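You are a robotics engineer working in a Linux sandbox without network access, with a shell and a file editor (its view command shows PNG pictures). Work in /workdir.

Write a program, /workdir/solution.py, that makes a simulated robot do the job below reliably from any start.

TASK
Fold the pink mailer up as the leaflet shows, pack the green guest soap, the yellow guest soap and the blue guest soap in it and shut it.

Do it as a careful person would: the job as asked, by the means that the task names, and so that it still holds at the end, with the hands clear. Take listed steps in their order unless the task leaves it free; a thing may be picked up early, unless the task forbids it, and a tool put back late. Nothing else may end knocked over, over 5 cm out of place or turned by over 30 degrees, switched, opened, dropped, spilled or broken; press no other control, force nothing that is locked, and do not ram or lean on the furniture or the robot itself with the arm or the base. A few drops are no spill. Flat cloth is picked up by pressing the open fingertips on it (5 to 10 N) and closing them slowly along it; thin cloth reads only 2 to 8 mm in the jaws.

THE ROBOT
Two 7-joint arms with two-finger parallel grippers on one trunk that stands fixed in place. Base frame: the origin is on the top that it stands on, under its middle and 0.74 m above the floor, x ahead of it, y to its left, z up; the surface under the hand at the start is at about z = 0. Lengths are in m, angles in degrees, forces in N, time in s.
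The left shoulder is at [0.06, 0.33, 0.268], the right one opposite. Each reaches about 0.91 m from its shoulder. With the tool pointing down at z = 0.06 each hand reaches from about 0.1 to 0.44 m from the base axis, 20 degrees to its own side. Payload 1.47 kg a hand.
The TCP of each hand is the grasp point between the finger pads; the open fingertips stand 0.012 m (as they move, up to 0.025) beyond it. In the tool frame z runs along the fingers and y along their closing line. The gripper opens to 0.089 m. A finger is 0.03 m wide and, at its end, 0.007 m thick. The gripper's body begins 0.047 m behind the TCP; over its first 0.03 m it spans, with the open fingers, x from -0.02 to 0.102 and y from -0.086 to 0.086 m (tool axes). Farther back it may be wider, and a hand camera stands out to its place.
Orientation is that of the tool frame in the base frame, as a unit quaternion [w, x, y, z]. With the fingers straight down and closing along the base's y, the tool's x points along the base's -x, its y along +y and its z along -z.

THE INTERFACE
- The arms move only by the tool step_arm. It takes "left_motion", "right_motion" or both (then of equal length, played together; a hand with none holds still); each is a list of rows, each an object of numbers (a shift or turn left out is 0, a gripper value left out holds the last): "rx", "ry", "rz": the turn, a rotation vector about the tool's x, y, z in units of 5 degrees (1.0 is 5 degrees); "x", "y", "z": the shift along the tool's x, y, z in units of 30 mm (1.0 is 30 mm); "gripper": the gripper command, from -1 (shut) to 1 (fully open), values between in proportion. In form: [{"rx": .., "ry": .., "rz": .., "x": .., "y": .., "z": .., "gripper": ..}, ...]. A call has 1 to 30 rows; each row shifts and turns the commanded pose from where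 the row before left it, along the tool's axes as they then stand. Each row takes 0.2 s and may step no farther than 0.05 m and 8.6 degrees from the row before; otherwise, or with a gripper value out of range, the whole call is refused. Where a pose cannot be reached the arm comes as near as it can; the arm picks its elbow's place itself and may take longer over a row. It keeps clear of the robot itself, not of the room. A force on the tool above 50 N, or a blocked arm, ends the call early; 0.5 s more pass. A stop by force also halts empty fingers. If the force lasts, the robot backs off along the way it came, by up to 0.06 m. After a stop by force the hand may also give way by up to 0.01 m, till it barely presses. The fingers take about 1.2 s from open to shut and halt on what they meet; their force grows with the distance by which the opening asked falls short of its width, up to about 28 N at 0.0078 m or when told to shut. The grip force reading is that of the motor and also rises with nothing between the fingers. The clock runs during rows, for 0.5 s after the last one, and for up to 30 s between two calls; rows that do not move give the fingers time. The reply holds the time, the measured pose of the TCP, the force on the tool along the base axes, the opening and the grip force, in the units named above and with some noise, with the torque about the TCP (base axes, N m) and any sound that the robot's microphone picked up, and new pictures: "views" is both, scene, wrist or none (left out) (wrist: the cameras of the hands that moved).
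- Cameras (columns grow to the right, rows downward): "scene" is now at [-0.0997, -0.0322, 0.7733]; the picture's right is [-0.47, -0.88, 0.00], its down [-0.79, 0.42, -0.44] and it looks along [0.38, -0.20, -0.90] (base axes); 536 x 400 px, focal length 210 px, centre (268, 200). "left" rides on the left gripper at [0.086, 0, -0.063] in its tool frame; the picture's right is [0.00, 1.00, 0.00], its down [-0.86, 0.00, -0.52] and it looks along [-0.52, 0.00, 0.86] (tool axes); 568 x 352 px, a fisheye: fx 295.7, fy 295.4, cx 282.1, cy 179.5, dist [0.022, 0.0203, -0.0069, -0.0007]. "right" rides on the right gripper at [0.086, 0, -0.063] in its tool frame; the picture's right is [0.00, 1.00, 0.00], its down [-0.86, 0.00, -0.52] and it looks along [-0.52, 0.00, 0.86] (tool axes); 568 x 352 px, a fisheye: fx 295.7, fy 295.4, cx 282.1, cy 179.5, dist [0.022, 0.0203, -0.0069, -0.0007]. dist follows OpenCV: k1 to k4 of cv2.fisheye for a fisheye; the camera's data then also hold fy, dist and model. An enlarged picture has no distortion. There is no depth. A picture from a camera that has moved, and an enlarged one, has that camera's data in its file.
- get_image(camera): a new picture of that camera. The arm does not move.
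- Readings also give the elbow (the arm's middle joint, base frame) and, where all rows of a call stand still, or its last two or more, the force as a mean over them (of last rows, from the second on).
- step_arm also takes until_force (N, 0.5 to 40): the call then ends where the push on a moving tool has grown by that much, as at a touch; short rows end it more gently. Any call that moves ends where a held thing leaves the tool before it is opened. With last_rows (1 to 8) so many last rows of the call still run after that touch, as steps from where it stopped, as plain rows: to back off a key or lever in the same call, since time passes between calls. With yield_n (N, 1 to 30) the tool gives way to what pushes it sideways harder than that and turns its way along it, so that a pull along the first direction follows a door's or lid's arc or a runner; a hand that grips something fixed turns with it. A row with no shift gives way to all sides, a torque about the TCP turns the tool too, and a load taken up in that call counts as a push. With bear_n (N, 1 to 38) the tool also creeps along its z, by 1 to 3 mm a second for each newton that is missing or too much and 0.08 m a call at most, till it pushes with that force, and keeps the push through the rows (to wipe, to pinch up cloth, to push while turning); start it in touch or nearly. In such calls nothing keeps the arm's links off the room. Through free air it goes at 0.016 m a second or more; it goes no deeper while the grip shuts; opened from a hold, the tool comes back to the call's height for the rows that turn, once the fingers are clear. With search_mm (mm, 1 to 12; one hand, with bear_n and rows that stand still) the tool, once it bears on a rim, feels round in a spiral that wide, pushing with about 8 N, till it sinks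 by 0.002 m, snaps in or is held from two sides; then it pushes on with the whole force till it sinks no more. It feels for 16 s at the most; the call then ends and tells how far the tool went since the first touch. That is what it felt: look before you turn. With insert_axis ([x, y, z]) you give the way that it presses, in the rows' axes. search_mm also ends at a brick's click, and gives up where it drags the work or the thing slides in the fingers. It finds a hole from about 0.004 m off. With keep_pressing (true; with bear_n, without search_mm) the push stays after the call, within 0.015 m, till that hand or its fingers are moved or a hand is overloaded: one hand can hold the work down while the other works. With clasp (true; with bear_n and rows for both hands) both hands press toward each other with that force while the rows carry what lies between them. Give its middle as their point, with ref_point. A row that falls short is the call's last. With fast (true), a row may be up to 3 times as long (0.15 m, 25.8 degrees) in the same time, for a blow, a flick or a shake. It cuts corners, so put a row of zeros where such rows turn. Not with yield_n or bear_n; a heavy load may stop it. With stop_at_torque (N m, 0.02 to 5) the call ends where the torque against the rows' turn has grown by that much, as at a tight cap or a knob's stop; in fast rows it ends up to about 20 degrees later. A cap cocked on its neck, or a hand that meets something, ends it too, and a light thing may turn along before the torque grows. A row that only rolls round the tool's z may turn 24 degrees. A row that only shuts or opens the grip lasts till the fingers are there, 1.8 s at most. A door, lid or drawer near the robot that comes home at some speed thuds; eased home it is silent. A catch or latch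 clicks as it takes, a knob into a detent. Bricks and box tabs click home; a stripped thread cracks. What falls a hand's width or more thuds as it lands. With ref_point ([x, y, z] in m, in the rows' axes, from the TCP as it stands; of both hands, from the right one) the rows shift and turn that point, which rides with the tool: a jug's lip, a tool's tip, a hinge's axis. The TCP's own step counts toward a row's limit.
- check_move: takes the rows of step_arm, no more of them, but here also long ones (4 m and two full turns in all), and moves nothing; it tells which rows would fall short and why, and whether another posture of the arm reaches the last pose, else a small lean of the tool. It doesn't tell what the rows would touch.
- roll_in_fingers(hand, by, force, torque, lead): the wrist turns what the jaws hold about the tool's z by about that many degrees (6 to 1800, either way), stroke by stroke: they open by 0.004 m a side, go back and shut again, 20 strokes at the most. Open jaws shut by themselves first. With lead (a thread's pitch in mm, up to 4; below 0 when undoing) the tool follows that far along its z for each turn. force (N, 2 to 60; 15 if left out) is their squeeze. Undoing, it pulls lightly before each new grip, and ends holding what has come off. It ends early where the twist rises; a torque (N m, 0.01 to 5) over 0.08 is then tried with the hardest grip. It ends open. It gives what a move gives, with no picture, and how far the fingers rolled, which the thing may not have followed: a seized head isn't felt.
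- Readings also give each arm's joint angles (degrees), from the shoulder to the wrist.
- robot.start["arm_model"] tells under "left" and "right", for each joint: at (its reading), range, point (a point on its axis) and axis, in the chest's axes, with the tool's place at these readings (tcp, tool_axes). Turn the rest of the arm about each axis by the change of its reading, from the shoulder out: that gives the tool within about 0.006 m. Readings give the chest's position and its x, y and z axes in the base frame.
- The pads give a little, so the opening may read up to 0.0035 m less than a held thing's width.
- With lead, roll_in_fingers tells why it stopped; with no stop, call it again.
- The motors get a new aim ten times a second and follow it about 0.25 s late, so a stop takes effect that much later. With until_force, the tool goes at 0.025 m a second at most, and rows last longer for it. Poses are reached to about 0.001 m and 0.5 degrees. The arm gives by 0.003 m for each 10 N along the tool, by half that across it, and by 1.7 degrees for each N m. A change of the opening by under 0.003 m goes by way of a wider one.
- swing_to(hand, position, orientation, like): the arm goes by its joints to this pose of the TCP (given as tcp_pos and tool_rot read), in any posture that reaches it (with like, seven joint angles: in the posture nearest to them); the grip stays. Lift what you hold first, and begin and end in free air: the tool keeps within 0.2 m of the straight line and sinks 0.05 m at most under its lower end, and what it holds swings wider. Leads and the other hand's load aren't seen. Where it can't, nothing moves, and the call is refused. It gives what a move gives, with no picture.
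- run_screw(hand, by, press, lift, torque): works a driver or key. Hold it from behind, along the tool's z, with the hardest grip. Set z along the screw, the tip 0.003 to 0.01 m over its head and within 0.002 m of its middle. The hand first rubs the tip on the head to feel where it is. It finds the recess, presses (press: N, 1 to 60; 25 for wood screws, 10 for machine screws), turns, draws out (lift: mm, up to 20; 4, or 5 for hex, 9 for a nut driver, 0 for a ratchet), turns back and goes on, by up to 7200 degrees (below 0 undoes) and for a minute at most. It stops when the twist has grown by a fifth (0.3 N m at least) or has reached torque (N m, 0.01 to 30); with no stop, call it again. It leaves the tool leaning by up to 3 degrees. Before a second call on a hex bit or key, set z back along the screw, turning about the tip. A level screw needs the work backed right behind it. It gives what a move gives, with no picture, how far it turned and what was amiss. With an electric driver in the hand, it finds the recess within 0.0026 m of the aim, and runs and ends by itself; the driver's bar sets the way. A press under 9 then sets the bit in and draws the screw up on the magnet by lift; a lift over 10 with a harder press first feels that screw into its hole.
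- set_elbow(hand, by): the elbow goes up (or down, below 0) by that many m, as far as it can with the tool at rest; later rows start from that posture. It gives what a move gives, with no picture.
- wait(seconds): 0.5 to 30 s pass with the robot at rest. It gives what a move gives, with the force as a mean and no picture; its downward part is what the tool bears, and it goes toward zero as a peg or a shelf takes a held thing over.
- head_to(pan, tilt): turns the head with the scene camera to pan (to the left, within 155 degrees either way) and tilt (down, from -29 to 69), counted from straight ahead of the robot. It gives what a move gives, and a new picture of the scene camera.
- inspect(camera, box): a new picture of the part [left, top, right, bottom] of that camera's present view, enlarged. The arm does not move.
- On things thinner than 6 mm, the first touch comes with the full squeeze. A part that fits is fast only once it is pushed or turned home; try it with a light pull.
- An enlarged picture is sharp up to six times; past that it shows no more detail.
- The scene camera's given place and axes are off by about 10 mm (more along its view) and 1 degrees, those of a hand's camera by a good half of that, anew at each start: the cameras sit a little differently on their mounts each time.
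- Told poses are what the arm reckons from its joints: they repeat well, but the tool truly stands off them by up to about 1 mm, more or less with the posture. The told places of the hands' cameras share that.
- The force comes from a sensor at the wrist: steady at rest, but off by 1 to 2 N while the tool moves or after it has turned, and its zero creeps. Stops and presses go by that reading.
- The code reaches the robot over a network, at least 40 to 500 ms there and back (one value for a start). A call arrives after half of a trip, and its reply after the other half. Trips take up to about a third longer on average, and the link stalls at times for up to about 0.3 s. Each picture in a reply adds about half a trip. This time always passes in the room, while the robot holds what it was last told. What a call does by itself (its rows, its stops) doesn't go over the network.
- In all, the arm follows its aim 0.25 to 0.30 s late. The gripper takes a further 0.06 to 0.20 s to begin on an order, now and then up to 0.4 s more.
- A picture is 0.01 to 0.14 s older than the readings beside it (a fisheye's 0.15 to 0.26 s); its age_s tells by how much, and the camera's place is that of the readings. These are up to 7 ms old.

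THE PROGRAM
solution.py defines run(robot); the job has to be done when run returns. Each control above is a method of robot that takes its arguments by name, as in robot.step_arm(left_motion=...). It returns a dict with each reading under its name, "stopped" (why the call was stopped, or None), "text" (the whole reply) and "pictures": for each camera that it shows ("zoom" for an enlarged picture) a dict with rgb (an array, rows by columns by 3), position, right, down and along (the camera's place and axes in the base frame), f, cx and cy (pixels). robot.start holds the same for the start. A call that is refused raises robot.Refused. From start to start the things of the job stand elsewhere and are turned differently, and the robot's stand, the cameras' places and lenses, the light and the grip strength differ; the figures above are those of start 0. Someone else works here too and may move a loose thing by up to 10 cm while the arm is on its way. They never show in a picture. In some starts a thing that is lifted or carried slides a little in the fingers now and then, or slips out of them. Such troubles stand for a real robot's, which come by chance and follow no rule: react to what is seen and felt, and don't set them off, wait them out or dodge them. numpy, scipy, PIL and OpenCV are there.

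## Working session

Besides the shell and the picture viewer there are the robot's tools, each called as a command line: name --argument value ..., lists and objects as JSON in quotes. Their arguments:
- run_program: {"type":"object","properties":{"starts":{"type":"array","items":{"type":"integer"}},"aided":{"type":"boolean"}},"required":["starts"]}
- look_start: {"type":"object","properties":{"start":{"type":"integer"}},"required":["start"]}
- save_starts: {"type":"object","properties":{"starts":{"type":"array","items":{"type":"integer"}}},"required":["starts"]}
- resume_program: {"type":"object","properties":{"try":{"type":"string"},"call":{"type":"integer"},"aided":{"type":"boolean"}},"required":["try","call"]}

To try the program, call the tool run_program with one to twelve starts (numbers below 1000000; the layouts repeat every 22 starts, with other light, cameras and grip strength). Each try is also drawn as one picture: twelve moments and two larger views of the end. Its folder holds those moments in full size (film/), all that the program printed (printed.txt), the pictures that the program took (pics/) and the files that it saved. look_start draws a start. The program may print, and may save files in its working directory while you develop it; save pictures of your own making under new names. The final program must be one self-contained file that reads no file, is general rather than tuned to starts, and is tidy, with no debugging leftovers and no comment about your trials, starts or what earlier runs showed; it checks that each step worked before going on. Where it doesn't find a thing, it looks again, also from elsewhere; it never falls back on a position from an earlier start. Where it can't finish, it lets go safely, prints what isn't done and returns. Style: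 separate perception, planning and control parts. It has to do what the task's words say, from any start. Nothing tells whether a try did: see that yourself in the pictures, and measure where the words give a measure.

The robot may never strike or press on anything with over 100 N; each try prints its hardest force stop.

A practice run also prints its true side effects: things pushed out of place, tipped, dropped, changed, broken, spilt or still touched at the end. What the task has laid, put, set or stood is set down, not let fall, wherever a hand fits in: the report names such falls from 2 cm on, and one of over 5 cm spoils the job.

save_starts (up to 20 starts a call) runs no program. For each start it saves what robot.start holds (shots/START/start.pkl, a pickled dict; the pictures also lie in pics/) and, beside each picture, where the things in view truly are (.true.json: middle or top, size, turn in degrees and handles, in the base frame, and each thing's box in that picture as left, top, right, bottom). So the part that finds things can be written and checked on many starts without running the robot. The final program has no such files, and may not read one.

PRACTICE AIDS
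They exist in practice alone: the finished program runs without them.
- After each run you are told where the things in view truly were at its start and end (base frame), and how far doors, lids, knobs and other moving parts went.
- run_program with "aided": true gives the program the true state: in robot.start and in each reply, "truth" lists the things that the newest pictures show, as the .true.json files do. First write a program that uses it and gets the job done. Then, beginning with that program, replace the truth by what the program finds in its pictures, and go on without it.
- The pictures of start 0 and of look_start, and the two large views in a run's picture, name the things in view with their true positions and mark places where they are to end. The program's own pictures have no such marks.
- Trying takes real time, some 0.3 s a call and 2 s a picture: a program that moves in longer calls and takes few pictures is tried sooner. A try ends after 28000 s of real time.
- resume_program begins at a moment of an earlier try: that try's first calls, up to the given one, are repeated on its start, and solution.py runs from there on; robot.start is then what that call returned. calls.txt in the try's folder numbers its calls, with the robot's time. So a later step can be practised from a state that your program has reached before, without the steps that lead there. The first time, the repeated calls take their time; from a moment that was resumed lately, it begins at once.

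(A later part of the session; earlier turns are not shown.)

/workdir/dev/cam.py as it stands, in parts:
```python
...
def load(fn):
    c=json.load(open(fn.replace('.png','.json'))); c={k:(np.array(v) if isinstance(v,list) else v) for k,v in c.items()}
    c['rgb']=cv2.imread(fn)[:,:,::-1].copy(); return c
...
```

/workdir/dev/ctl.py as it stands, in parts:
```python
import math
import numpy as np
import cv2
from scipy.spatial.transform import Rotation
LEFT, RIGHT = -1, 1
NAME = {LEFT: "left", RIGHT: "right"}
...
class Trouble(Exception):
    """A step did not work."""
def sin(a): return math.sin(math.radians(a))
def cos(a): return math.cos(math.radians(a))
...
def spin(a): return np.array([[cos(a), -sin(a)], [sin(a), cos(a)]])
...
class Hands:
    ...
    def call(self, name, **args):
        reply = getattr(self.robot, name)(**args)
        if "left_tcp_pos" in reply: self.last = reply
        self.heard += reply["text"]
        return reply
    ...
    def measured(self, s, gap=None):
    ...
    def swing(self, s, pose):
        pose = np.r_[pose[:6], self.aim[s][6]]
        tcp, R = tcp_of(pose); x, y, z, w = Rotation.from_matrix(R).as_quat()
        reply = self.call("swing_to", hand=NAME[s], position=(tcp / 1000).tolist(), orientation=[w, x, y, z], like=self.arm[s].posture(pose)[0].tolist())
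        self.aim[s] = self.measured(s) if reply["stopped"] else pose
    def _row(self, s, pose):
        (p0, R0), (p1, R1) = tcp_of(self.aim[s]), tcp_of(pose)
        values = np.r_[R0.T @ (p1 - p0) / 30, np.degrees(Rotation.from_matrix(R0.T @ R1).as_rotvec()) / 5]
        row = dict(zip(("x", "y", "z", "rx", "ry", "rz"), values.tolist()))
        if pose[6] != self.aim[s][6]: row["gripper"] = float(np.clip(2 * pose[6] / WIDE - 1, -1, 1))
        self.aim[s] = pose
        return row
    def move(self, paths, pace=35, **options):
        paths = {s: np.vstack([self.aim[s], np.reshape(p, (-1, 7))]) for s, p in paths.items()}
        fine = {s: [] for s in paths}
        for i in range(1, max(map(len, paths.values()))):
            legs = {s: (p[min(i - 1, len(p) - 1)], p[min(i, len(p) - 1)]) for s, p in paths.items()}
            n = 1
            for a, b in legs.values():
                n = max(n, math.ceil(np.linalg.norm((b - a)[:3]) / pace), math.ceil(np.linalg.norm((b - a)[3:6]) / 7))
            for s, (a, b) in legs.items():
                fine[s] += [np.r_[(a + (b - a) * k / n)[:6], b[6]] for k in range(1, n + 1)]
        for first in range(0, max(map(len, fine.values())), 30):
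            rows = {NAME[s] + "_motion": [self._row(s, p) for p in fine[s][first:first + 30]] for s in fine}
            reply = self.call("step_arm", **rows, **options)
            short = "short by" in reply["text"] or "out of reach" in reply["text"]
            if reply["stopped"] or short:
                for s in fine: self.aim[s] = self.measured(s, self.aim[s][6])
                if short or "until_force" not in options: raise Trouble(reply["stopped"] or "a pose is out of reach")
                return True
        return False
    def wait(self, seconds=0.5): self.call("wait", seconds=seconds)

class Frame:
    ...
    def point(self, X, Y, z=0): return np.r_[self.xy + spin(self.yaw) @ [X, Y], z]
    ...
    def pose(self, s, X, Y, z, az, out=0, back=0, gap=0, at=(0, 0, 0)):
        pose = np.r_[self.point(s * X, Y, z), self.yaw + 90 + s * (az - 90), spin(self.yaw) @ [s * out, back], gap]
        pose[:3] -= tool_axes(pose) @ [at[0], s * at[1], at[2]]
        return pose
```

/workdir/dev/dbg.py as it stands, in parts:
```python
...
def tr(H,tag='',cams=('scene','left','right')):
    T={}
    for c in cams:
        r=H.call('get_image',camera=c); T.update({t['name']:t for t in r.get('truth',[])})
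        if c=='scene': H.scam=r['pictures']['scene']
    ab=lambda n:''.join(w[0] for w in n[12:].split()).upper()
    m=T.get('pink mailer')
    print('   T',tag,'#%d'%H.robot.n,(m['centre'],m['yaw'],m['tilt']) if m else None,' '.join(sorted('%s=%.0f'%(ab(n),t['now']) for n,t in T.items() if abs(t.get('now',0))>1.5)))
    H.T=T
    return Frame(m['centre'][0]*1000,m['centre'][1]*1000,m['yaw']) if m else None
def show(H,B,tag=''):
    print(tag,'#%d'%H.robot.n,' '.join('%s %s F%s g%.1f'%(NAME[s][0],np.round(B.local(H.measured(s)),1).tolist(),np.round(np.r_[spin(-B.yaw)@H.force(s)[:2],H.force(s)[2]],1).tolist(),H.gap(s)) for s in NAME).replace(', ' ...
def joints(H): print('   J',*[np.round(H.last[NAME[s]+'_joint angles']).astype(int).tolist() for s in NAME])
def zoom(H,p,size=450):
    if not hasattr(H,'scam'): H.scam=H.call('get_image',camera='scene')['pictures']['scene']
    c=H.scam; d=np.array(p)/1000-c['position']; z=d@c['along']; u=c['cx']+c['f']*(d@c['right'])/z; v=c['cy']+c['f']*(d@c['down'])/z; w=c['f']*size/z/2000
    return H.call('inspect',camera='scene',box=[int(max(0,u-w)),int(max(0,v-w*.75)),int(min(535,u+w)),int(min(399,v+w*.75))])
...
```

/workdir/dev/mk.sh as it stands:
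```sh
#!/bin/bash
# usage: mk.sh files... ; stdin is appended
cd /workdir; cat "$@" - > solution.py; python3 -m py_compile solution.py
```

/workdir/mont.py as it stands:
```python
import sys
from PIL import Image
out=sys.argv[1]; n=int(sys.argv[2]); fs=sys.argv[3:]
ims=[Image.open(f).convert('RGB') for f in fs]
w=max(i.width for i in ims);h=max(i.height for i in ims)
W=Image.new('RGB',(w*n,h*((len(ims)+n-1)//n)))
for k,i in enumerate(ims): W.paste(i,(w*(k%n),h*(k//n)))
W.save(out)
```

View /workdir/pics/leaf.png

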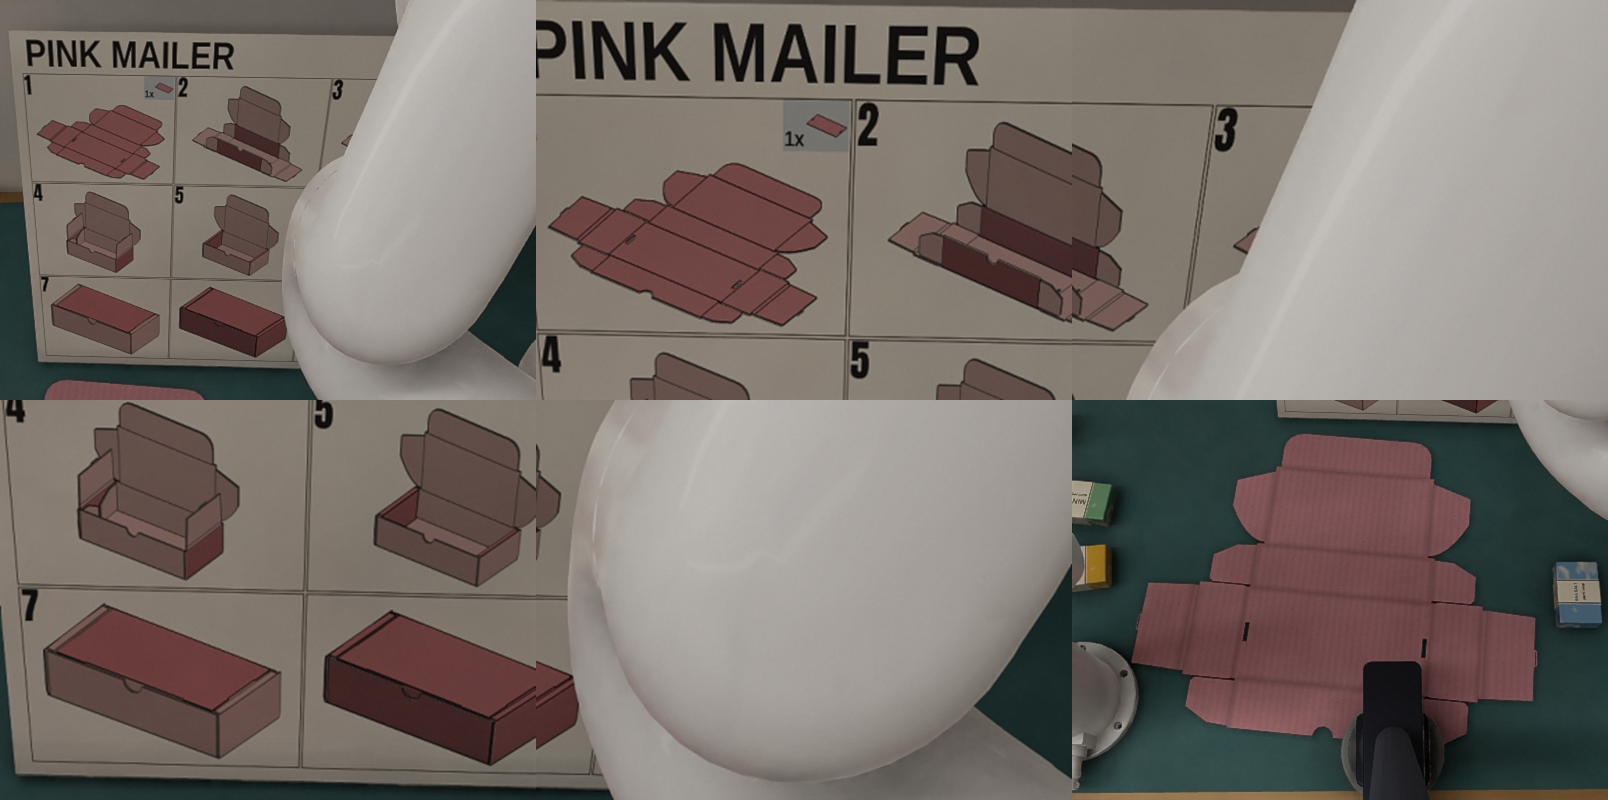

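```bash
cd /workdir
grep -rh "left the tool\|out of reach\|stopped" runs/*/printed.txt | cut -c1-300 | sort | uniq | head -12; cat runs/017_start16/calls.txt | head -8 | cut -c1-250; python3 - <<'EOF'
import pickle
d=pickle.load(open('/workdir/shots/16/start.pkl','rb'))
print([k for k in d]); print(d['text'][:900]); print({k:(v if k!='rgb' else v.shape) for k,v in d['pictures']['left'].items()})
EOF
```

```text
    if not r['stopped']: raise RuntimeError('short')
  #18 stopped in row 11 (right hand): the force on the tool changed by as much as was asked; the commanded pose now lies on the row's line, as far along as the tool got
  #23 stopped in row 10 (right hand): the force on the tool changed by as much as was asked; the commanded pose now lies on the row's line, as far along as the tool got
  #28 stopped in row 11 (right hand): the force on the tool changed by as much as was asked; the commanded pose now lies on the row's line, as far along as the tool got
  #3 right hand out of reach, approached as far as the arm can: row 7 (row 7: joint 4, 7 at its end (1 is at the shoulder); short by 0.016 m and 0.0 degrees)
  #33 stopped in row 13 (right hand): the force on the tool changed by as much as was asked; the commanded pose now lies on the row's line, as far along as the tool got
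  #38 stopped in row 18 (right hand): the force on the tool changed by as much as was asked; the commanded pose now lies on the row's line, as far along as the tool got
  #4 right hand out of reach, approached as far as the arm can: row 3 (row 3: joint 4, 7 at its end (1 is at the shoulder); short by 0.004 m and 0.0 degrees)
  #43 stopped in row 23 (right hand): the force on the tool changed by as much as was asked; the commanded pose now lies on the row's line, as far along as the tool got
  #5 left hand out of reach, approached as far as the arm can: row 15 (row 15: joint 2, 4 at its end (1 is at the shoulder); short by 0.006 m and 3.0 degrees)
  #8 right hand out of reach, approached as far as the arm can: row 1 (row 1: joint 2, 7 at its end (1 is at the shoulder); short by 0.005 m and 1.0 degrees)
  #8 stopped in row 3 (right hand): the held thing left the tool; the commanded pose is now the measured one
1 0.2 s get_image
2 6.8 s swing_to
3 11.3 s swing_to
4 13.9 s step_arm
5 15.7 s wait
6 17.6 s step_arm
7 19.2 s step_arm
8 20.3 s step_arm
['stopped', 'text', 't', 'left_tcp_pos', 'left_tool_rot', 'left_wrist_force', 'left_ft_torque', 'left_grip_width', 'left_grip_force', 'left_joint angles', 'left_elbow', 'right_tcp_pos', 'right_tool_rot', 'right_wrist_force', 'right_ft_torque', 'right_grip_width', 'right_grip_force', 'right_joint angles', 'right_elbow', 'chest position', 'chest axes', 'head pan, tilt', 'pictures', 'arm_model']
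t: 0.0
left_tcp_pos: [0.419, 0.1961, 0.3082]
left_tool_rot: [0.0, 0.0, 1.0, -0.001]
left_wrist_force: [0.0, 0.0, 0.0]
left_ft_torque: [0.0, 0.0, 0.0]
left_grip_width: 0.0888
left_grip_force: 0.0
left_joint angles: [38.6, -19.4, -15.4, 122.5, -5.2, 76.3, -154.8]
left_elbow: [0.0301, 0.372, 0.5611]
right_tcp_pos: [0.352, -0.1723, 0.337]
right_tool_rot: [0.0, 0.001, 1.0, -0.001]
right_wrist_force: [0.0, 0.0, 0.0]
right_ft_torque: [0.0, 0.0, 0.0]
right_grip_width: 0.0888
right_grip_force: 0.1
right_joint angles: [61.9, -32.2, -24.7, 125.4, -12.9, 84.6, -138.0]
right_elbow: [0.0249, -0.4419, 0.541]
chest position: [-0.0, 0.0002, 0.2681]
chest axes: [[1.0, 0.0, 0.0], [0.0, 1.0, 0.0], [0.0, 0.0, 1.0]]
head pan, tilt: [2.4, 66.8]
{'position': array([0.3326, 0.1961, 0.3734]), 'right': array([ 1.e-04,  1.e+00, -0.e+00]), 'down': array([ 8.563e-01, -1.000e-04,  5.166e-01]), 'along': array([ 5.166e-01, -1.000e-04, -8.563e-01]), 'f': 295.7, 'cx': 282.1, 'cy': 179.5, 'fy': 295.4, 'dist': array([ 0.022 ,  0.0203, -0.0069, -0.0007]), 'model': 'fisheye', 'age_s': 0.187, 'rgb': (352, 568, 3)}
```

```bash
cd /workdir && grep -h foot_top_z -r shots/*/pics/000_scene.true.json >/dev/null; python3 - <<'EOF'
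import json
print([ [t['foot_top_z'] for t in (lambda d:d if isinstance(d,list) else d.get('things',d))(json.load(open(f'/workdir/shots/{n}/pics/000_scene.true.json'))) if t['name']=='pink mailer'] for n in range(22)])
s=open('/workdir/dev/ctl.py').read()
old=s[s.index("        for first in range(0, max(map(len, fine.values())), 30):"):s.index("    def wait(")]
new='''        done = 0
        while done < max(map(len, fine.values())):
            rows = {NAME[s] + "_motion": [self._row(s, p) for p in fine[s][done:done + 30]] for s in fine}
            reply = self.call("step_arm", **rows, **options)
            short = "short by" in reply["text"] or "out of reach" in reply["text"]
            if not (reply["stopped"] or short):
                done += 30
                continue
            done += int(re.search(r"row (\\d+)", reply["text"]).group(1)) if "row " in reply["text"] else 1
            for s in fine: self.aim[s] = self.measured(s, fine[s][done - 1][6])
            if not short and "left the tool" in reply["text"] and not carrying: 
                done = min(done, max(map(len, fine.values())) - 1)
                continue
            if short or "until_force" not in options: raise Trouble(reply["stopped"] or "a pose is out of reach")
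            return True
        return False
'''
s=s.replace(old,new).replace("def move(self, paths, pace=35, **options)","def move(self, paths, pace=35, carrying=False, **options)").replace("import math\n","import math\nimport re\n")
open('/workdir/dev/ctl.py','w').write(s)
s=open('/workdir/dev/dbg.py').read()
old=s[s.index("    return Frame(m['centre']"):s.index("def show(")]
new='''    K={'pink mailer back wall':(0,51.5),'pink mailer front wall':(0,-51.5),'pink mailer right outer wall':(103.2,0),'pink mailer left outer wall':(-103.2,0)}
    P=[(K[n],T[n]['pivot']) for n in K if n in T]+([((0,0),m['centre'])] if m else [])
    for s in NAME:
        o=T.get('pink mailer %s outer wall'%NAME[s]); i=T.get('pink mailer %s inner wall'%NAME[s])
        if o: P.append(((s*(103.2+26.5*cos(o['now'])),0),o['centre']))
        if i and i['centre'][2]<0.003: P+=[((s*163.2,0),i['pivot']),((s*188.7,0),i['centre'])]
    if len(P)<2: return None
    A=np.array([p[0] for p in P],float); Q=np.array([p[1][:2] for p in P])*1000; a=A-A.mean(0); q=Q-Q.mean(0)
    yaw=math.degrees(math.atan2((a[:,0]*q[:,1]-a[:,1]*q[:,0]).sum(),(a*q).sum()))
    return Frame(*(Q.mean(0)-spin(yaw)@A.mean(0)),yaw)
'''
s=s.replace(old,new)
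open('/workdir/dev/dbg.py','w').write(s)
EOF
cat > dev/p1.py <<'EOF'
O1,O2=0,270
PAD=6.4
def up(p,dz): return p+np.array([0,0,dz,0,0,0,0])
def at_z(p,z): return np.r_[p[:2],z,p[3:]]
def mix(A,B,t): return Frame(*(A.xy+(B.xy-A.xy)*t),A.yaw+(B.yaw-A.yaw)*t)
def home(s,az): return np.array([230,-s*190,260,s*(az-90),0,0,0.])
def over(H,goals,z=130):
    """rise, cross at height z, come down"""
    H.move({s:[at_z(H.aim[s],max(z,H.aim[s][2])),at_z(p,max(z,p[2])),p] for s,p in goals.items()})
def touch(H,poses,level=0):
    H.move({s:at_z(p,level-1.8) for s,p in poses.items()},pace=4)
    return {s:H.measured(s)[2]-level for s in poses}
def clasp(H,B,L):
    g=lambda F,s,X,z:F.pose(s,89+PAD+X,223,z,O2)
    over(H,{s:g(B,s,8,10) for s in NAME})
    z=touch(H,{s:g(B,s,8,0) for s in NAME}); show(H,B,'touch')
    H.move({s:[g(B,s,8,z[s]+1),g(B,s,-1.7,z[s]+1)] for s in NAME},pace=3); show(H,B,'clasp')
    H.move({s:[g(mix(B,L,t),s,-1.7,z[s]+1) for t in np.linspace(0,1,6)[1:]] for s in NAME},pace=8); show(H,L,'moved')
    H.move({s:[g(L,s,5,z[s]+1),g(L,s,8,10),g(L,s,8,60)] for s in NAME})
def lid_lift(H,B,h):
    l=-h
    hold=B.pose(h,80,-15,12,20,gap=30)
    tip=lambda r,a,dz=0,X=-50:B.pose(l,X,51.5+r*cos(a)+1.5*sin(a)+PAD,1.5-1.5*cos(a)+r*sin(a)+dz,O1)
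    H.swing(h,home(h,20)); H.swing(l,home(l,O1))
    over(H,{h:hold,l:tip(203,0,10)},z=200); joints(H)
    z=touch(H,{l:tip(203,0)})[l]
    H.move({h:at_z(hold,-2.5),l:tip(203,0,z)},pace=4); show(H,B,'hold')
    H.move({l:tip(196,0,z)},pace=2); show(H,B,'pre')
    H.move({l:[tip(196+min(a,40)/40,a,z) for a in (1,2,4,6,9,12,16,20,25,30,35,40,45,50,55)]}); show(H,B,'55'); tr(H,cams=('scene',))
    H.move({l:[tip(197,45),tip(198,35),tip(202,27),tip(208,27)]}); tr(H,cams=('scene',))
    H.move({l:[tip(205,25,-8)]+[tip(198,a,-8) for a in range(27,97,6)]}); show(H,B,'95'); tr(H,cams=('scene',)); joints(H)
    H.move({l:[tip(199,a,-8) for a in range(90,45,-10)]+[tip(215,50),tip(260,60)],h:H.aim[h]})
    H.move({h:[at_z(hold,20)]})
EOF
dev/mk.sh dev/ctl.py dev/dbg.py dev/p1.py <<'EOF'
def main(H):
    for s in NAME: H.swing(s,home(s,O2))
    B=tr(H); L=Frame(90,-10,-90)
    clasp(H,B,L); B=tr(H)
    lid_lift(H,B,RIGHT); tr(H)
EOF
```

```text
[[[0.0, 0.003]], [[0.0, 0.003]], [[0.0, 0.003]], [[0.0, 0.003]], [[0.0, 0.003]], [[0.0, 0.003]], [[0.0, 0.003]], [[0.0, 0.003]], [[0.0, 0.003]], [[0.0, 0.003]], [[0.0, 0.003]], [[0.0, 0.003]], [[0.0, 0.003]], [[0.0, 0.003]], [[0.0, 0.003]], [[0.0, 0.003]], [[0.0, 0.003]], [[0.0, 0.003]], [[0.0, 0.003]], [[0.0, 0.003]], [[0.0, 0.003]], [[0.0, 0.003]]]
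```

run_program --starts '[16]' --aided true

```text
start 16: the program ran to its end; ended at 51 s after 25 calls; force stops 0; side effects: mailer is still touched; picture: runs/018_start16/film.png
truly, at the start (base frame, m): pink mailer middle [0.143, -0.045, 0.002], turned -88.0 degrees; green guest soap middle [0.342, 0.171, 0.01], turned -135.0 degrees; pink mailer inside top [0.147, -0.045, 0.003], turned -88.0 degrees; yellow guest soap middle [0.182, 0.256, 0.01], turned 6.0 degrees; blue guest soap middle [0.217, -0.326, 0.01], turned 120.0 degrees; mailer leaflet middle [0.503, -0.093, 0.133], turned -92.0 degrees; coffee soap bar middle [0.378, 0.33, 0.029], turned -92.0 degrees; pink mailer right lid wing middle [0.303, -0.15, 0.002], turned to 0.0 degrees (shut 90.0, open 0.0); pink mailer left lid wing middle [0.294, 0.072, 0.002], turned to 0.0 degrees (shut 90.0, open 0.0); pink mailer right back ear middle [0.225, -0.164, 0.002], turned to 0.0 degrees (shut 90.0, open 0.0); pink mailer tuck flap middle [0.371, -0.036, 0.002], turned to -0.0 degrees (shut 90.0, open 0.0); pink mailer lid middle [0.298, -0.039, 0.002], turned to -0.0 degrees (shut 90.0, open 0.0); pink mailer back wall middle [0.222, -0.042, 0.002], turned to -0.0 degrees (shut 90.0, open 0.0); pink mailer left back ear middle [0.215, 0.08, 0.002], turned to 0.0 degrees (shut 90.0, open 0.0); pink mailer right outer wall middle [0.149, -0.175, 0.002], turned to -0.0 degrees (shut 90.0, open 0.0); pink mailer right wall top middle [0.15, -0.205, 0.002], turned to 0.0 degrees (shut 90.0, open 0.0)
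truly, at the end (base frame, m): pink mailer middle [0.093, -0.009, 0.002], turned -90.0 degrees; green guest soap middle [0.342, 0.171, 0.01], turned -135.0 degrees; yellow guest soap middle [0.182, 0.256, 0.01], turned 6.0 degrees; pink mailer right outer wall middle [0.094, -0.139, 0.002], turned to 0.0 degrees (shut 90.0, open 0.0); pink mailer right front ear middle [0.017, -0.131, 0.002], turned to 0.0 degrees (shut 90.0, open 0.0); pink mailer right wall top middle [0.094, -0.169, 0.002], turned to -0.0 degrees (shut 90.0, open 0.0); pink mailer right back ear middle [0.17, -0.131, 0.002], turned to 0.0 degrees (shut 90.0, open 0.0); pink mailer front wall middle [0.015, -0.009, 0.002], turned to 0.1 degrees (shut 90.0, open 0.0); pink mailer right inner wall middle [0.094, -0.198, 0.002], turned to -0.0 degrees (shut 90.0, open 0.0); pink mailer back wall middle [0.171, -0.009, 0.002], turned to 0.6 degrees (shut 90.0, open 0.0); pink mailer right lid wing middle [0.249, -0.119, 0.002], turned to 0.0 degrees (shut 90.0, open 0.0); pink mailer lid middle [0.248, -0.008, 0.002], turned to -0.9 degrees (shut 90.0, open 0.0); pink mailer left outer wall middle [0.093, 0.121, 0.002], turned to -0.0 degrees (shut 90.0, open 0.0); pink mailer left back ear middle [0.169, 0.114, 0.002], turned to 0.0 degrees (shut 90.0, open 0.0); pink mailer left wall top middle [0.093, 0.151, 0.002], turned to -0.0 degrees (shut 90.0, open 0.0); pink mailer tuck flap middle [0.32, -0.008, 0.002], turned to 1.0 degrees (shut 90.0, open 0.0)
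truly, parts that move: pink mailer right lid wing turns from 90 (shut) to 0 (open) degrees: 0 at the start, 0 to 0 on the way, 0 at the end; pink mailer left lid wing turns from 90 (shut) to 0 (open) degrees: 0 at the start, 0 to 0.1 on the way, 0.1 at the end; pink mailer right back ear turns from 90 (shut) to 0 (open) degrees: 0 at the start, 0 to 0 on the way, 0 at the end; pink mailer tuck flap turns from 90 (shut) to 0 (open) degrees: -0 at the start, -0 to 1 on the way, 1 at the end; pink mailer lid turns from 90 (shut) to 0 (open) degrees: -0 at the start, -0.9 to -0 on the way, -0.9 at the end; pink mailer back wall turns from 90 (shut) to 0 (open) degrees: -0 at the start, -0 to 0.6 on the way, 0.6 at the end; pink mailer left back ear turns from 90 (shut) to 0 (open) degrees: 0 at the start, 0 to 0 on the way, 0 at the end; pink mailer right outer wall turns from 90 (shut) to 0 (open) degrees: -0 at the start, -0 to -0 on the way, 0 at the end
   T  #5 ([0.143, -0.045, 0.002], -88.0, 0) 
touch #7 l [-103.2,223.3,-0.1] F[-0.9,-0.9,4.6] g0.0 r [103.3,223.4,-0.6] F[0.7,-0.0,3.9] g0.0
clasp #8 l [-93.7,223.7,1.3] F[-0.6,-0.3,1.2] g0.0 r [94.0,223.3,0.2] F[-0.2,-0.2,-0.1] g0.0
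moved #9 l [-94.2,222.6,0.4] F[-0.1,-0.1,-0.1] g0.0 r [94.1,223.2,0.1] F[-0.1,-0.2,0.4] g0.0
   T  #13 ([0.094, -0.01, 0.002], -90.0, 0) 
   J [39, 22, 14, 124, -9, 35, 150] [52, -24, 45, 173, 36, 30, 132]
hold #18 l [50.8,260.9,-0.1] F[-3.0,-0.7,4.3] g0.0 r [79.3,-15.0,2.7] F[4.4,2.0,17.6] g30.9
pre #19 l [50.4,256.9,0.0] F[-2.2,4.2,2.1] g0.0 r [79.2,-14.8,2.7] F[4.1,-0.4,18.1] g30.9
55 #20 l [50.4,172.1,161.3] F[-1.9,-0.7,1.2] g0.0 r [78.8,-15.1,2.7] F[3.7,-0.6,17.9] g30.9
   T  #21 ([0.093, -0.009, 0.002], -90.0, 0) 
   T  #23 ([0.093, -0.009, 0.002], -90.0, 0) 
  #24 left hand out of reach, approached as far as the arm can: row 13 (row 13: the arm would meet the other arm; short by 0.021 m and 0.0 degrees)
TROUBLE a pose is out of reach [169, 210, 203, 117]
   J [47, -13, 26, 132, 6, 60, 160] [54, -20, 42, 173, 32, 25, 134]
```

```bash
cd /workdir && dev/mk.sh dev/ctl.py dev/dbg.py dev/p1.py <<'EOF'
def main(H):
    B=tr(H); l=LEFT; show(H,B)
    tip=lambda r,a,dz=0,X=-50:B.pose(l,X,51.5+r*cos(a)+1.5*sin(a)+PAD,1.5-1.5*cos(a)+r*sin(a)+dz,O1)
    z=-0.6
    H.move({l:[tip(200,0,z),tip(197,0,z),tip(195,0,z)]}); show(H,B,'pre')
    for i in range(3): H.wait(0.5); show(H,B,'w')
    H.move({l:[tip(194.5,a,z) for a in (0,3,8,14,20,26)]}); show(H,B,'26'); tr(H,cams=('scene',)); zoom(H,B.point(50,230,80),200)
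    H.move({l:[tip(197,22),tip(198,14),tip(202,8),tip(208,8)]}); tr(H,cams=('scene',))
EOF
```

```text
(no output)
```

resume_program --try "018_start16" --call 18 --aided true

```text
start 16: the program ran to its end; ended at 51 s after 13 calls; force stops 0; side effects: mailer is still touched; picture: runs/019_start16/film.png
truly, at the start (base frame, m): pink mailer middle [0.143, -0.045, 0.002], turned -88.0 degrees; green guest soap middle [0.342, 0.171, 0.01], turned -135.0 degrees; pink mailer inside top [0.147, -0.045, 0.003], turned -88.0 degrees; yellow guest soap middle [0.182, 0.256, 0.01], turned 6.0 degrees; blue guest soap middle [0.217, -0.326, 0.01], turned 120.0 degrees; mailer leaflet middle [0.503, -0.093, 0.133], turned -92.0 degrees; coffee soap bar middle [0.378, 0.33, 0.029], turned -92.0 degrees; pink mailer right lid wing middle [0.303, -0.15, 0.002], turned to 0.0 degrees (shut 90.0, open 0.0); pink mailer left lid wing middle [0.294, 0.072, 0.002], turned to 0.0 degrees (shut 90.0, open 0.0); pink mailer right back ear middle [0.225, -0.164, 0.002], turned to 0.0 degrees (shut 90.0, open 0.0); pink mailer tuck flap middle [0.371, -0.036, 0.002], turned to -0.0 degrees (shut 90.0, open 0.0); pink mailer lid middle [0.298, -0.039, 0.002], turned to -0.0 degrees (shut 90.0, open 0.0); pink mailer back wall middle [0.222, -0.042, 0.002], turned to -0.0 degrees (shut 90.0, open 0.0); pink mailer left back ear middle [0.215, 0.08, 0.002], turned to 0.0 degrees (shut 90.0, open 0.0); pink mailer right outer wall middle [0.149, -0.175, 0.002], turned to -0.0 degrees (shut 90.0, open 0.0); pink mailer right wall top middle [0.15, -0.205, 0.002], turned to 0.0 degrees (shut 90.0, open 0.0)
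truly, at the end (base frame, m): pink mailer middle [0.093, -0.009, 0.002], turned -90.0 degrees; green guest soap middle [0.342, 0.171, 0.01], turned -135.0 degrees; pink mailer right outer wall middle [0.094, -0.139, 0.002], turned to 0.0 degrees (shut 90.0, open 0.0); pink mailer right front ear middle [0.017, -0.131, 0.002], turned to 0.1 degrees (shut 90.0, open 0.0); pink mailer tuck flap middle [0.32, -0.008, 0.002], turned to 1.0 degrees (shut 90.0, open 0.0); pink mailer right wall top middle [0.094, -0.169, 0.002], turned to -0.0 degrees (shut 90.0, open 0.0); pink mailer right back ear middle [0.17, -0.131, 0.002], turned to 0.0 degrees (shut 90.0, open 0.0); pink mailer front wall middle [0.015, -0.009, 0.002], turned to 0.1 degrees (shut 90.0, open 0.0); pink mailer right inner wall middle [0.094, -0.198, 0.002], turned to -0.0 degrees (shut 90.0, open 0.0); pink mailer back wall middle [0.171, -0.008, 0.002], turned to 0.7 degrees (shut 90.0, open 0.0); pink mailer lid middle [0.247, -0.008, 0.002], turned to -1.1 degrees (shut 90.0, open 0.0); pink mailer right lid wing middle [0.249, -0.119, 0.002], turned to 0.0 degrees (shut 90.0, open 0.0); mailer leaflet middle [0.503, -0.093, 0.133], turned -92.0 degrees; pink mailer left lid wing middle [0.247, 0.103, 0.002], turned to 0.1 degrees (shut 90.0, open 0.0); pink mailer left back ear middle [0.169, 0.114, 0.002], turned to 0.0 degrees (shut 90.0, open 0.0); coffee soap bar middle [0.378, 0.33, 0.029], turned -92.0 degrees
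truly, parts that move: pink mailer right lid wing turns from 90 (shut) to 0 (open) degrees: 0 at the start, 0 to 0 on the way, 0 at the end; pink mailer left lid wing turns from 90 (shut) to 0 (open) degrees: 0 at the start, 0 to 0.1 on the way, 0.1 at the end; pink mailer right back ear turns from 90 (shut) to 0 (open) degrees: 0 at the start, 0 to 0 on the way, 0 at the end; pink mailer tuck flap turns from 90 (shut) to 0 (open) degrees: -0 at the start, -0 to 1 on the way, 1 at the end; pink mailer lid turns from 90 (shut) to 0 (open) degrees: -0 at the start, -1.1 to -0 on the way, -1.1 at the end; pink mailer back wall turns from 90 (shut) to 0 (open) degrees: -0 at the start, -0 to 0.7 on the way, 0.7 at the end; pink mailer left back ear turns from 90 (shut) to 0 (open) degrees: 0 at the start, 0 to 0 on the way, 0 at the end; pink mailer right outer wall turns from 90 (shut) to 0 (open) degrees: -0 at the start, -0 to -0 on the way, 0 at the end
   T  #3 ([0.094, -0.01, 0.002], -90.0, 0) 
 #3 l [50.8,260.9,-0.2] F[-3.0,-0.7,4.3] g0.0 r [79.5,-15.0,2.5] F[4.4,2.0,17.6] g30.9
pre #4 l [49.9,256.6,0.0] F[-2.5,5.6,1.8] g0.0 r [79.3,-14.9,2.5] F[4.1,-0.6,18.2] g30.9
w #5 l [49.9,256.5,0.0] F[-2.2,5.6,1.7] g0.0 r [79.2,-14.9,2.5] F[4.0,-0.6,18.1] g30.9
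w #6 l [49.8,256.5,0.0] F[-1.9,5.1,1.6] g0.0 r [79.2,-14.9,2.5] F[3.9,-0.7,18.1] g30.9
w #7 l [49.8,256.5,0.0] F[-1.9,4.8,1.6] g0.0 r [79.1,-15.0,2.5] F[3.9,-0.7,18.0] g30.9
26 #8 l [49.3,233.8,84.4] F[-1.7,-0.3,1.2] g0.0 r [78.6,-15.1,2.8] F[3.3,-1.2,17.4] g30.3
   T  #9 ([0.093, -0.009, 0.002], -90.0, 0) 
   T  #12 ([0.093, -0.009, 0.002], -90.0, 0)
```

```bash
cd /workdir && dev/mk.sh dev/ctl.py dev/dbg.py dev/p1.py <<'EOF'
def main(H):
    B=tr(H); l=LEFT
    tip=lambda r,a,dz=0,X=-50:B.pose(l,X,51.5+r*cos(a)+1.5*sin(a)+PAD,1.5-1.5*cos(a)+r*sin(a)+dz,O1)
    z=-0.6
    def look(tag):
        show(H,B,tag); r=H.call('inspect',camera='left',box=[212,165,352,255]); print('   ',np.round(H.measured(l)[3:6],1),[(t['name'][12:],t['now'],t['centre'][2]) for t in H.call('get_image',camera='scene')['truth'] if t['name'][12:] in('back wall','lid','tuck flap')])
    H.move({l:[tip(200,0,z),tip(197,0,z),tip(195,0,z)]}); look('pre')
    for a in (1,2.5,5,8,12):
        H.move({l:tip(194.5,a,z)}); look(a)
EOF
```

```text
(no output)
```

resume_program --try "018_start16" --call 18 --aided true

```text
start 16: the program ran to its end; ended at 53 s after 22 calls; force stops 0; side effects: mailer is still touched; mailer flap is still touched; picture: runs/020_start16/film.png
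truly, at the start (base frame, m): pink mailer middle [0.143, -0.045, 0.002], turned -88.0 degrees; green guest soap middle [0.342, 0.171, 0.01], turned -135.0 degrees; pink mailer inside top [0.147, -0.045, 0.003], turned -88.0 degrees; yellow guest soap middle [0.182, 0.256, 0.01], turned 6.0 degrees; blue guest soap middle [0.217, -0.326, 0.01], turned 120.0 degrees; mailer leaflet middle [0.503, -0.093, 0.133], turned -92.0 degrees; coffee soap bar middle [0.378, 0.33, 0.029], turned -92.0 degrees; pink mailer right lid wing middle [0.303, -0.15, 0.002], turned to 0.0 degrees (shut 90.0, open 0.0); pink mailer left lid wing middle [0.294, 0.072, 0.002], turned to 0.0 degrees (shut 90.0, open 0.0); pink mailer right back ear middle [0.225, -0.164, 0.002], turned to 0.0 degrees (shut 90.0, open 0.0); pink mailer tuck flap middle [0.371, -0.036, 0.002], turned to -0.0 degrees (shut 90.0, open 0.0); pink mailer lid middle [0.298, -0.039, 0.002], turned to -0.0 degrees (shut 90.0, open 0.0); pink mailer back wall middle [0.222, -0.042, 0.002], turned to -0.0 degrees (shut 90.0, open 0.0); pink mailer left back ear middle [0.215, 0.08, 0.002], turned to 0.0 degrees (shut 90.0, open 0.0); pink mailer right outer wall middle [0.149, -0.175, 0.002], turned to -0.0 degrees (shut 90.0, open 0.0); pink mailer right wall top middle [0.15, -0.205, 0.002], turned to 0.0 degrees (shut 90.0, open 0.0)
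truly, at the end (base frame, m): pink mailer middle [0.093, -0.009, 0.002], turned -90.0 degrees; green guest soap middle [0.342, 0.171, 0.01], turned -135.0 degrees; pink mailer right outer wall middle [0.093, -0.139, 0.002], turned to 0.0 degrees (shut 90.0, open 0.0); pink mailer tuck flap middle [0.316, -0.008, 0.035], turned to 1.8 degrees (shut 90.0, open 0.0); pink mailer right front ear middle [0.016, -0.131, 0.002], turned to 0.0 degrees (shut 90.0, open 0.0); pink mailer right wall top middle [0.093, -0.169, 0.002], turned to -0.0 degrees (shut 90.0, open 0.0); pink mailer right back ear middle [0.169, -0.131, 0.004], turned to 0.0 degrees (shut 90.0, open 0.0); pink mailer front wall middle [0.015, -0.009, 0.002], turned to 0.0 degrees (shut 90.0, open 0.0); pink mailer right inner wall middle [0.093, -0.198, 0.002], turned to -0.0 degrees (shut 90.0, open 0.0); pink mailer lid middle [0.246, -0.008, 0.019], turned to 6.5 degrees (shut 90.0, open 0.0); pink mailer back wall middle [0.171, -0.009, 0.005], turned to 6.4 degrees (shut 90.0, open 0.0); pink mailer right lid wing middle [0.247, -0.12, 0.019], turned to 0.0 degrees (shut 90.0, open 0.0); mailer leaflet middle [0.503, -0.093, 0.133], turned -92.0 degrees; pink mailer left lid wing middle [0.246, 0.103, 0.019], turned to 0.1 degrees (shut 90.0, open 0.0); pink mailer left back ear middle [0.169, 0.114, 0.004], turned to 0.0 degrees (shut 90.0, open 0.0); coffee soap bar middle [0.378, 0.33, 0.029], turned -92.0 degrees
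truly, parts that move: pink mailer right lid wing turns from 90 (shut) to 0 (open) degrees: 0 at the start, 0 to 0 on the way, 0 at the end; pink mailer left lid wing turns from 90 (shut) to 0 (open) degrees: 0 at the start, 0 to 0.1 on the way, 0.1 at the end; pink mailer right back ear turns from 90 (shut) to 0 (open) degrees: 0 at the start, 0 to 0 on the way, 0 at the end; pink mailer tuck flap turns from 90 (shut) to 0 (open) degrees: -0 at the start, -0 to 1.8 on the way, 1.8 at the end; pink mailer lid turns from 90 (shut) to 0 (open) degrees: -0 at the start, -0 to 6.5 on the way, 6.5 at the end; pink mailer back wall turns from 90 (shut) to 0 (open) degrees: -0 at the start, -0 to 6.4 on the way, 6.4 at the end; pink mailer left back ear turns from 90 (shut) to 0 (open) degrees: 0 at the start, 0 to 0 on the way, 0 at the end; pink mailer right outer wall turns from 90 (shut) to 0 (open) degrees: -0 at the start, -0 to -0 on the way, 0 at the end
   T  #3 ([0.094, -0.01, 0.002], -90.0, 0) 
pre #4 l [49.8,256.6,0.1] F[-2.5,5.6,1.8] g0.0 r [79.3,-14.9,2.5] F[4.1,-0.6,18.2] g30.9
    [90.3 -0.4  0.1] [('tuck flap', 0.1, 0.002), ('lid', -0.0, 0.002), ('back wall', 0.0, 0.002)]
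1 #7 l [49.2,256.2,2.7] F[-2.0,6.0,0.7] g0.0 r [79.1,-15.0,2.5] F[3.6,-1.0,18.0] g30.9
    [90.3 -0.4 -0.1] [('tuck flap', 0.1, 0.004), ('lid', 0.5, 0.003), ('back wall', 0.4, 0.002)]
2.5 #10 l [48.6,256.1,7.7] F[-1.8,5.5,1.0] g0.0 r [78.7,-15.2,2.6] F[3.3,-1.1,17.7] g30.9
    [90.3 -0.4 -0.1] [('tuck flap', 0.1, 0.008), ('lid', 1.4, 0.005), ('back wall', 1.2, 0.002)]
5 #13 l [48.9,255.0,15.9] F[-2.8,5.1,0.9] g0.0 r [78.6,-15.3,2.6] F[3.2,-1.2,17.6] g30.3
    [90.3 -0.4 -0.1] [('tuck flap', 0.4, 0.015), ('lid', 2.8, 0.009), ('back wall', 2.5, 0.003)]
8 #16 l [49.0,254.0,26.3] F[-2.6,4.3,1.2] g0.0 r [78.6,-15.4,2.6] F[3.1,-1.2,17.4] g30.3
    [90.3 -0.3 -0. ] [('tuck flap', 1.0, 0.024), ('lid', 4.3, 0.013), ('back wall', 4.2, 0.004)]
12 #19 l [48.8,251.2,39.5] F[-2.7,4.1,1.3] g0.0 r [78.4,-15.5,2.6] F[3.0,-1.4,17.5] g30.3
    [90.3 -0.3 -0. ] [('tuck flap', 1.8, 0.035), ('lid', 6.5, 0.019), ('back wall', 6.4, 0.005)]
```

```bash
cd /workdir && python3 mont.py pics/a.png 3 runs/020_start16/pics/*_zoom.png
```

```text
(no output)
```

View /workdir/pics/a.png

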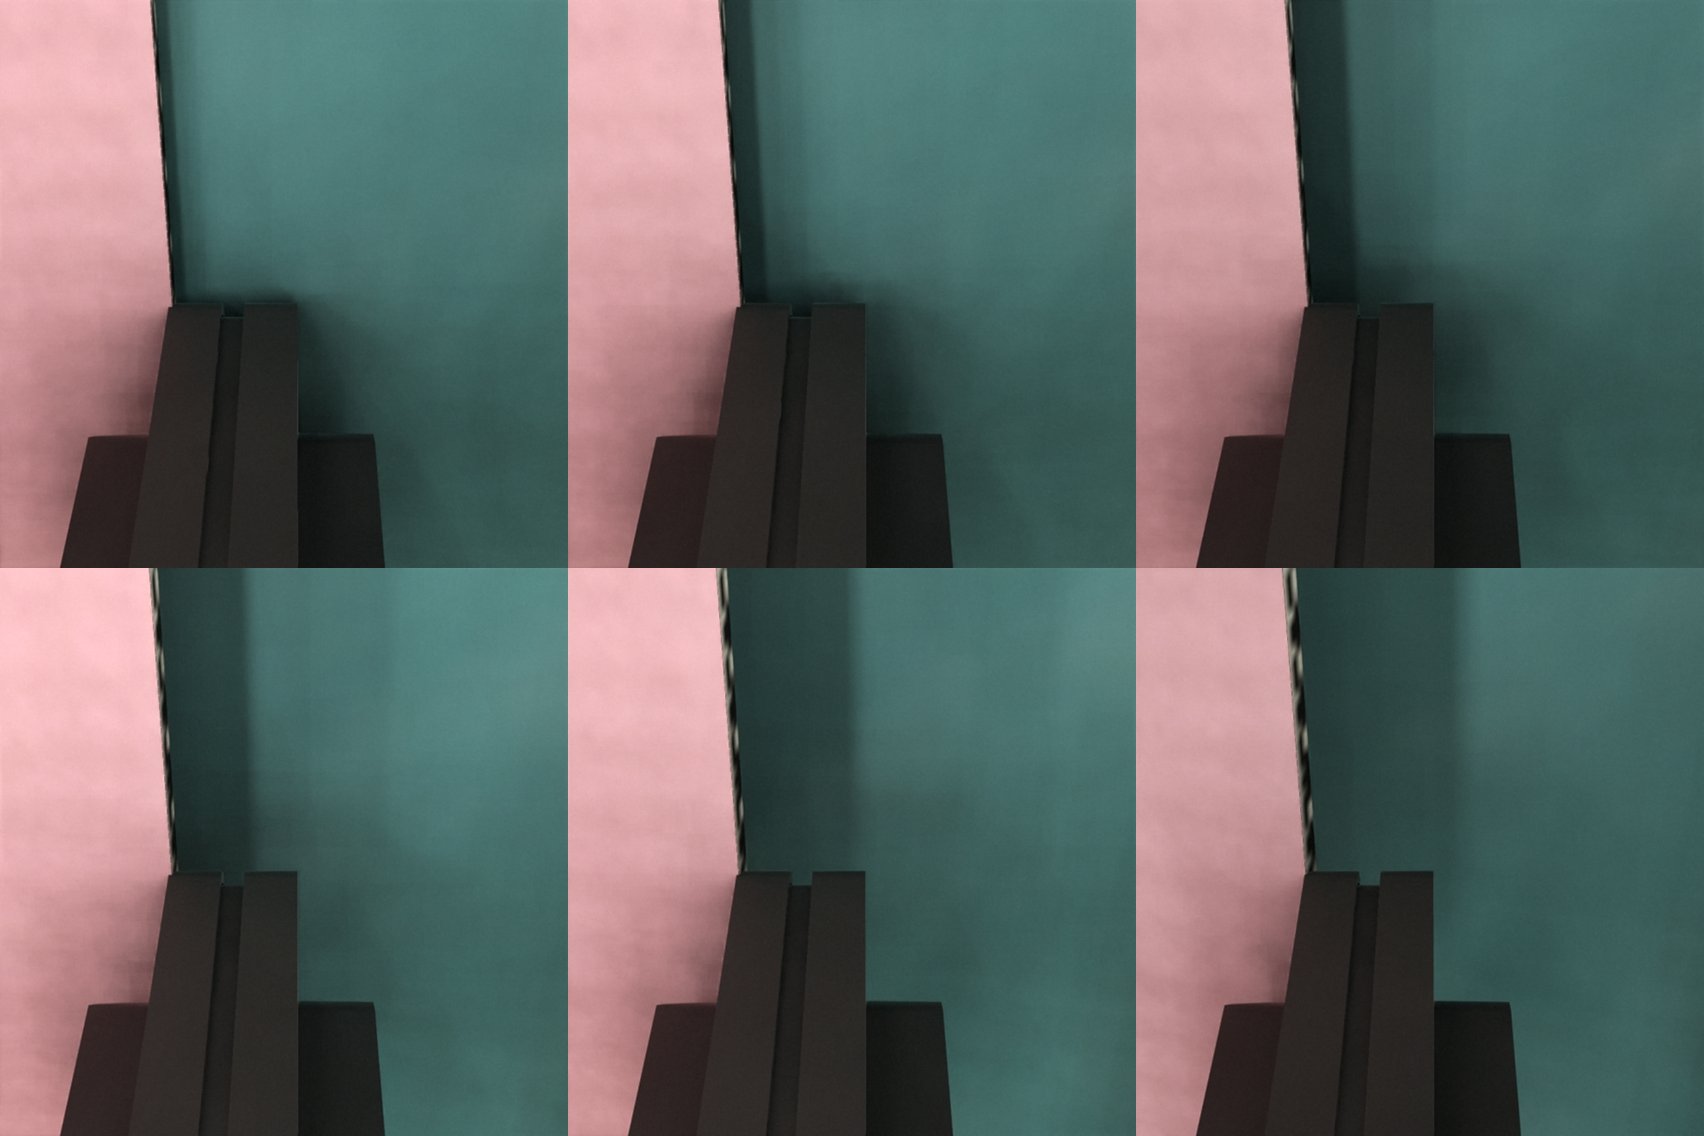

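```bash
cd /workdir && python3 - <<'EOF'
s=open('dev/p1.py').read()
s=s[:s.index("def lid_lift")]
s=s.replace("89+PAD+X","87.5+PAD+X")
s+='''def lid_lift(H,B,h):
    l=-h
    hold=B.pose(h,70,-15,12,20,gap=60)
    tip=lambda r,a,dz=0,lean=0:B.pose(l,20,51.5+r*cos(a),r*sin(a)+dz,O2,back=lean,at=(16,0,0))
    H.swing(h,home(h,20))
    over(H,{h:hold,l:tip(203,0,10)},z=200); joints(H)
    z=touch(H,{l:tip(203,0)})[l]-0.5
    H.move({h:at_z(hold,-2.5),l:tip(203,0,z)},pace=4); show(H,B,'hold')
    H.move({l:tip(195,0,z)},pace=2); show(H,B,'pre')
    r1=lambda a:194.5-2.5*(a/24)**2
    H.move({l:[tip(r1(a),a,z) for a in (0.5,1,2,3,4,6,8,10,12,14,16,18,20,22,24)]}); show(H,B,'24'); tr(H,cams=('scene',NAME[l]))
    H.move({l:[tip(r1(a)+1,a,z) for a in (21,18,15,12)]+[tip(198,8),tip(204,4),tip(204,0,2)]}); tr(H,cams=('scene',NAME[l]))
    H.move({l:[tip(198,2,-5)]+[tip(195.5,a,-5,min(20,a-2)) for a in range(2,31,2)]}); show(H,B,'30'); tr(H,cams=('scene',NAME[l]))
    H.move({l:[tip(195.5,a,-8,20) for a in range(35,97,5)]}); show(H,B,'95'); tr(H,cams=('scene',NAME[l])); joints(H)
    H.move({l:[tip(196,a,-8,20) for a in range(90,45,-10)]+[tip(215,50,0,20),tip(260,60)],h:H.aim[h]})
    H.move({h:[at_z(hold,20)]})
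'''
open('dev/p1.py','w').write(s)
EOF
dev/mk.sh dev/ctl.py dev/dbg.py dev/p1.py <<'EOF'
def main(H):
    for s in NAME: H.swing(s,home(s,O2))
    B=tr(H); L=Frame(90,-10,-90)
    clasp(H,B,L); B=tr(H)
    lid_lift(H,B,RIGHT); tr(H)
EOF
```

```text
(no output)
```

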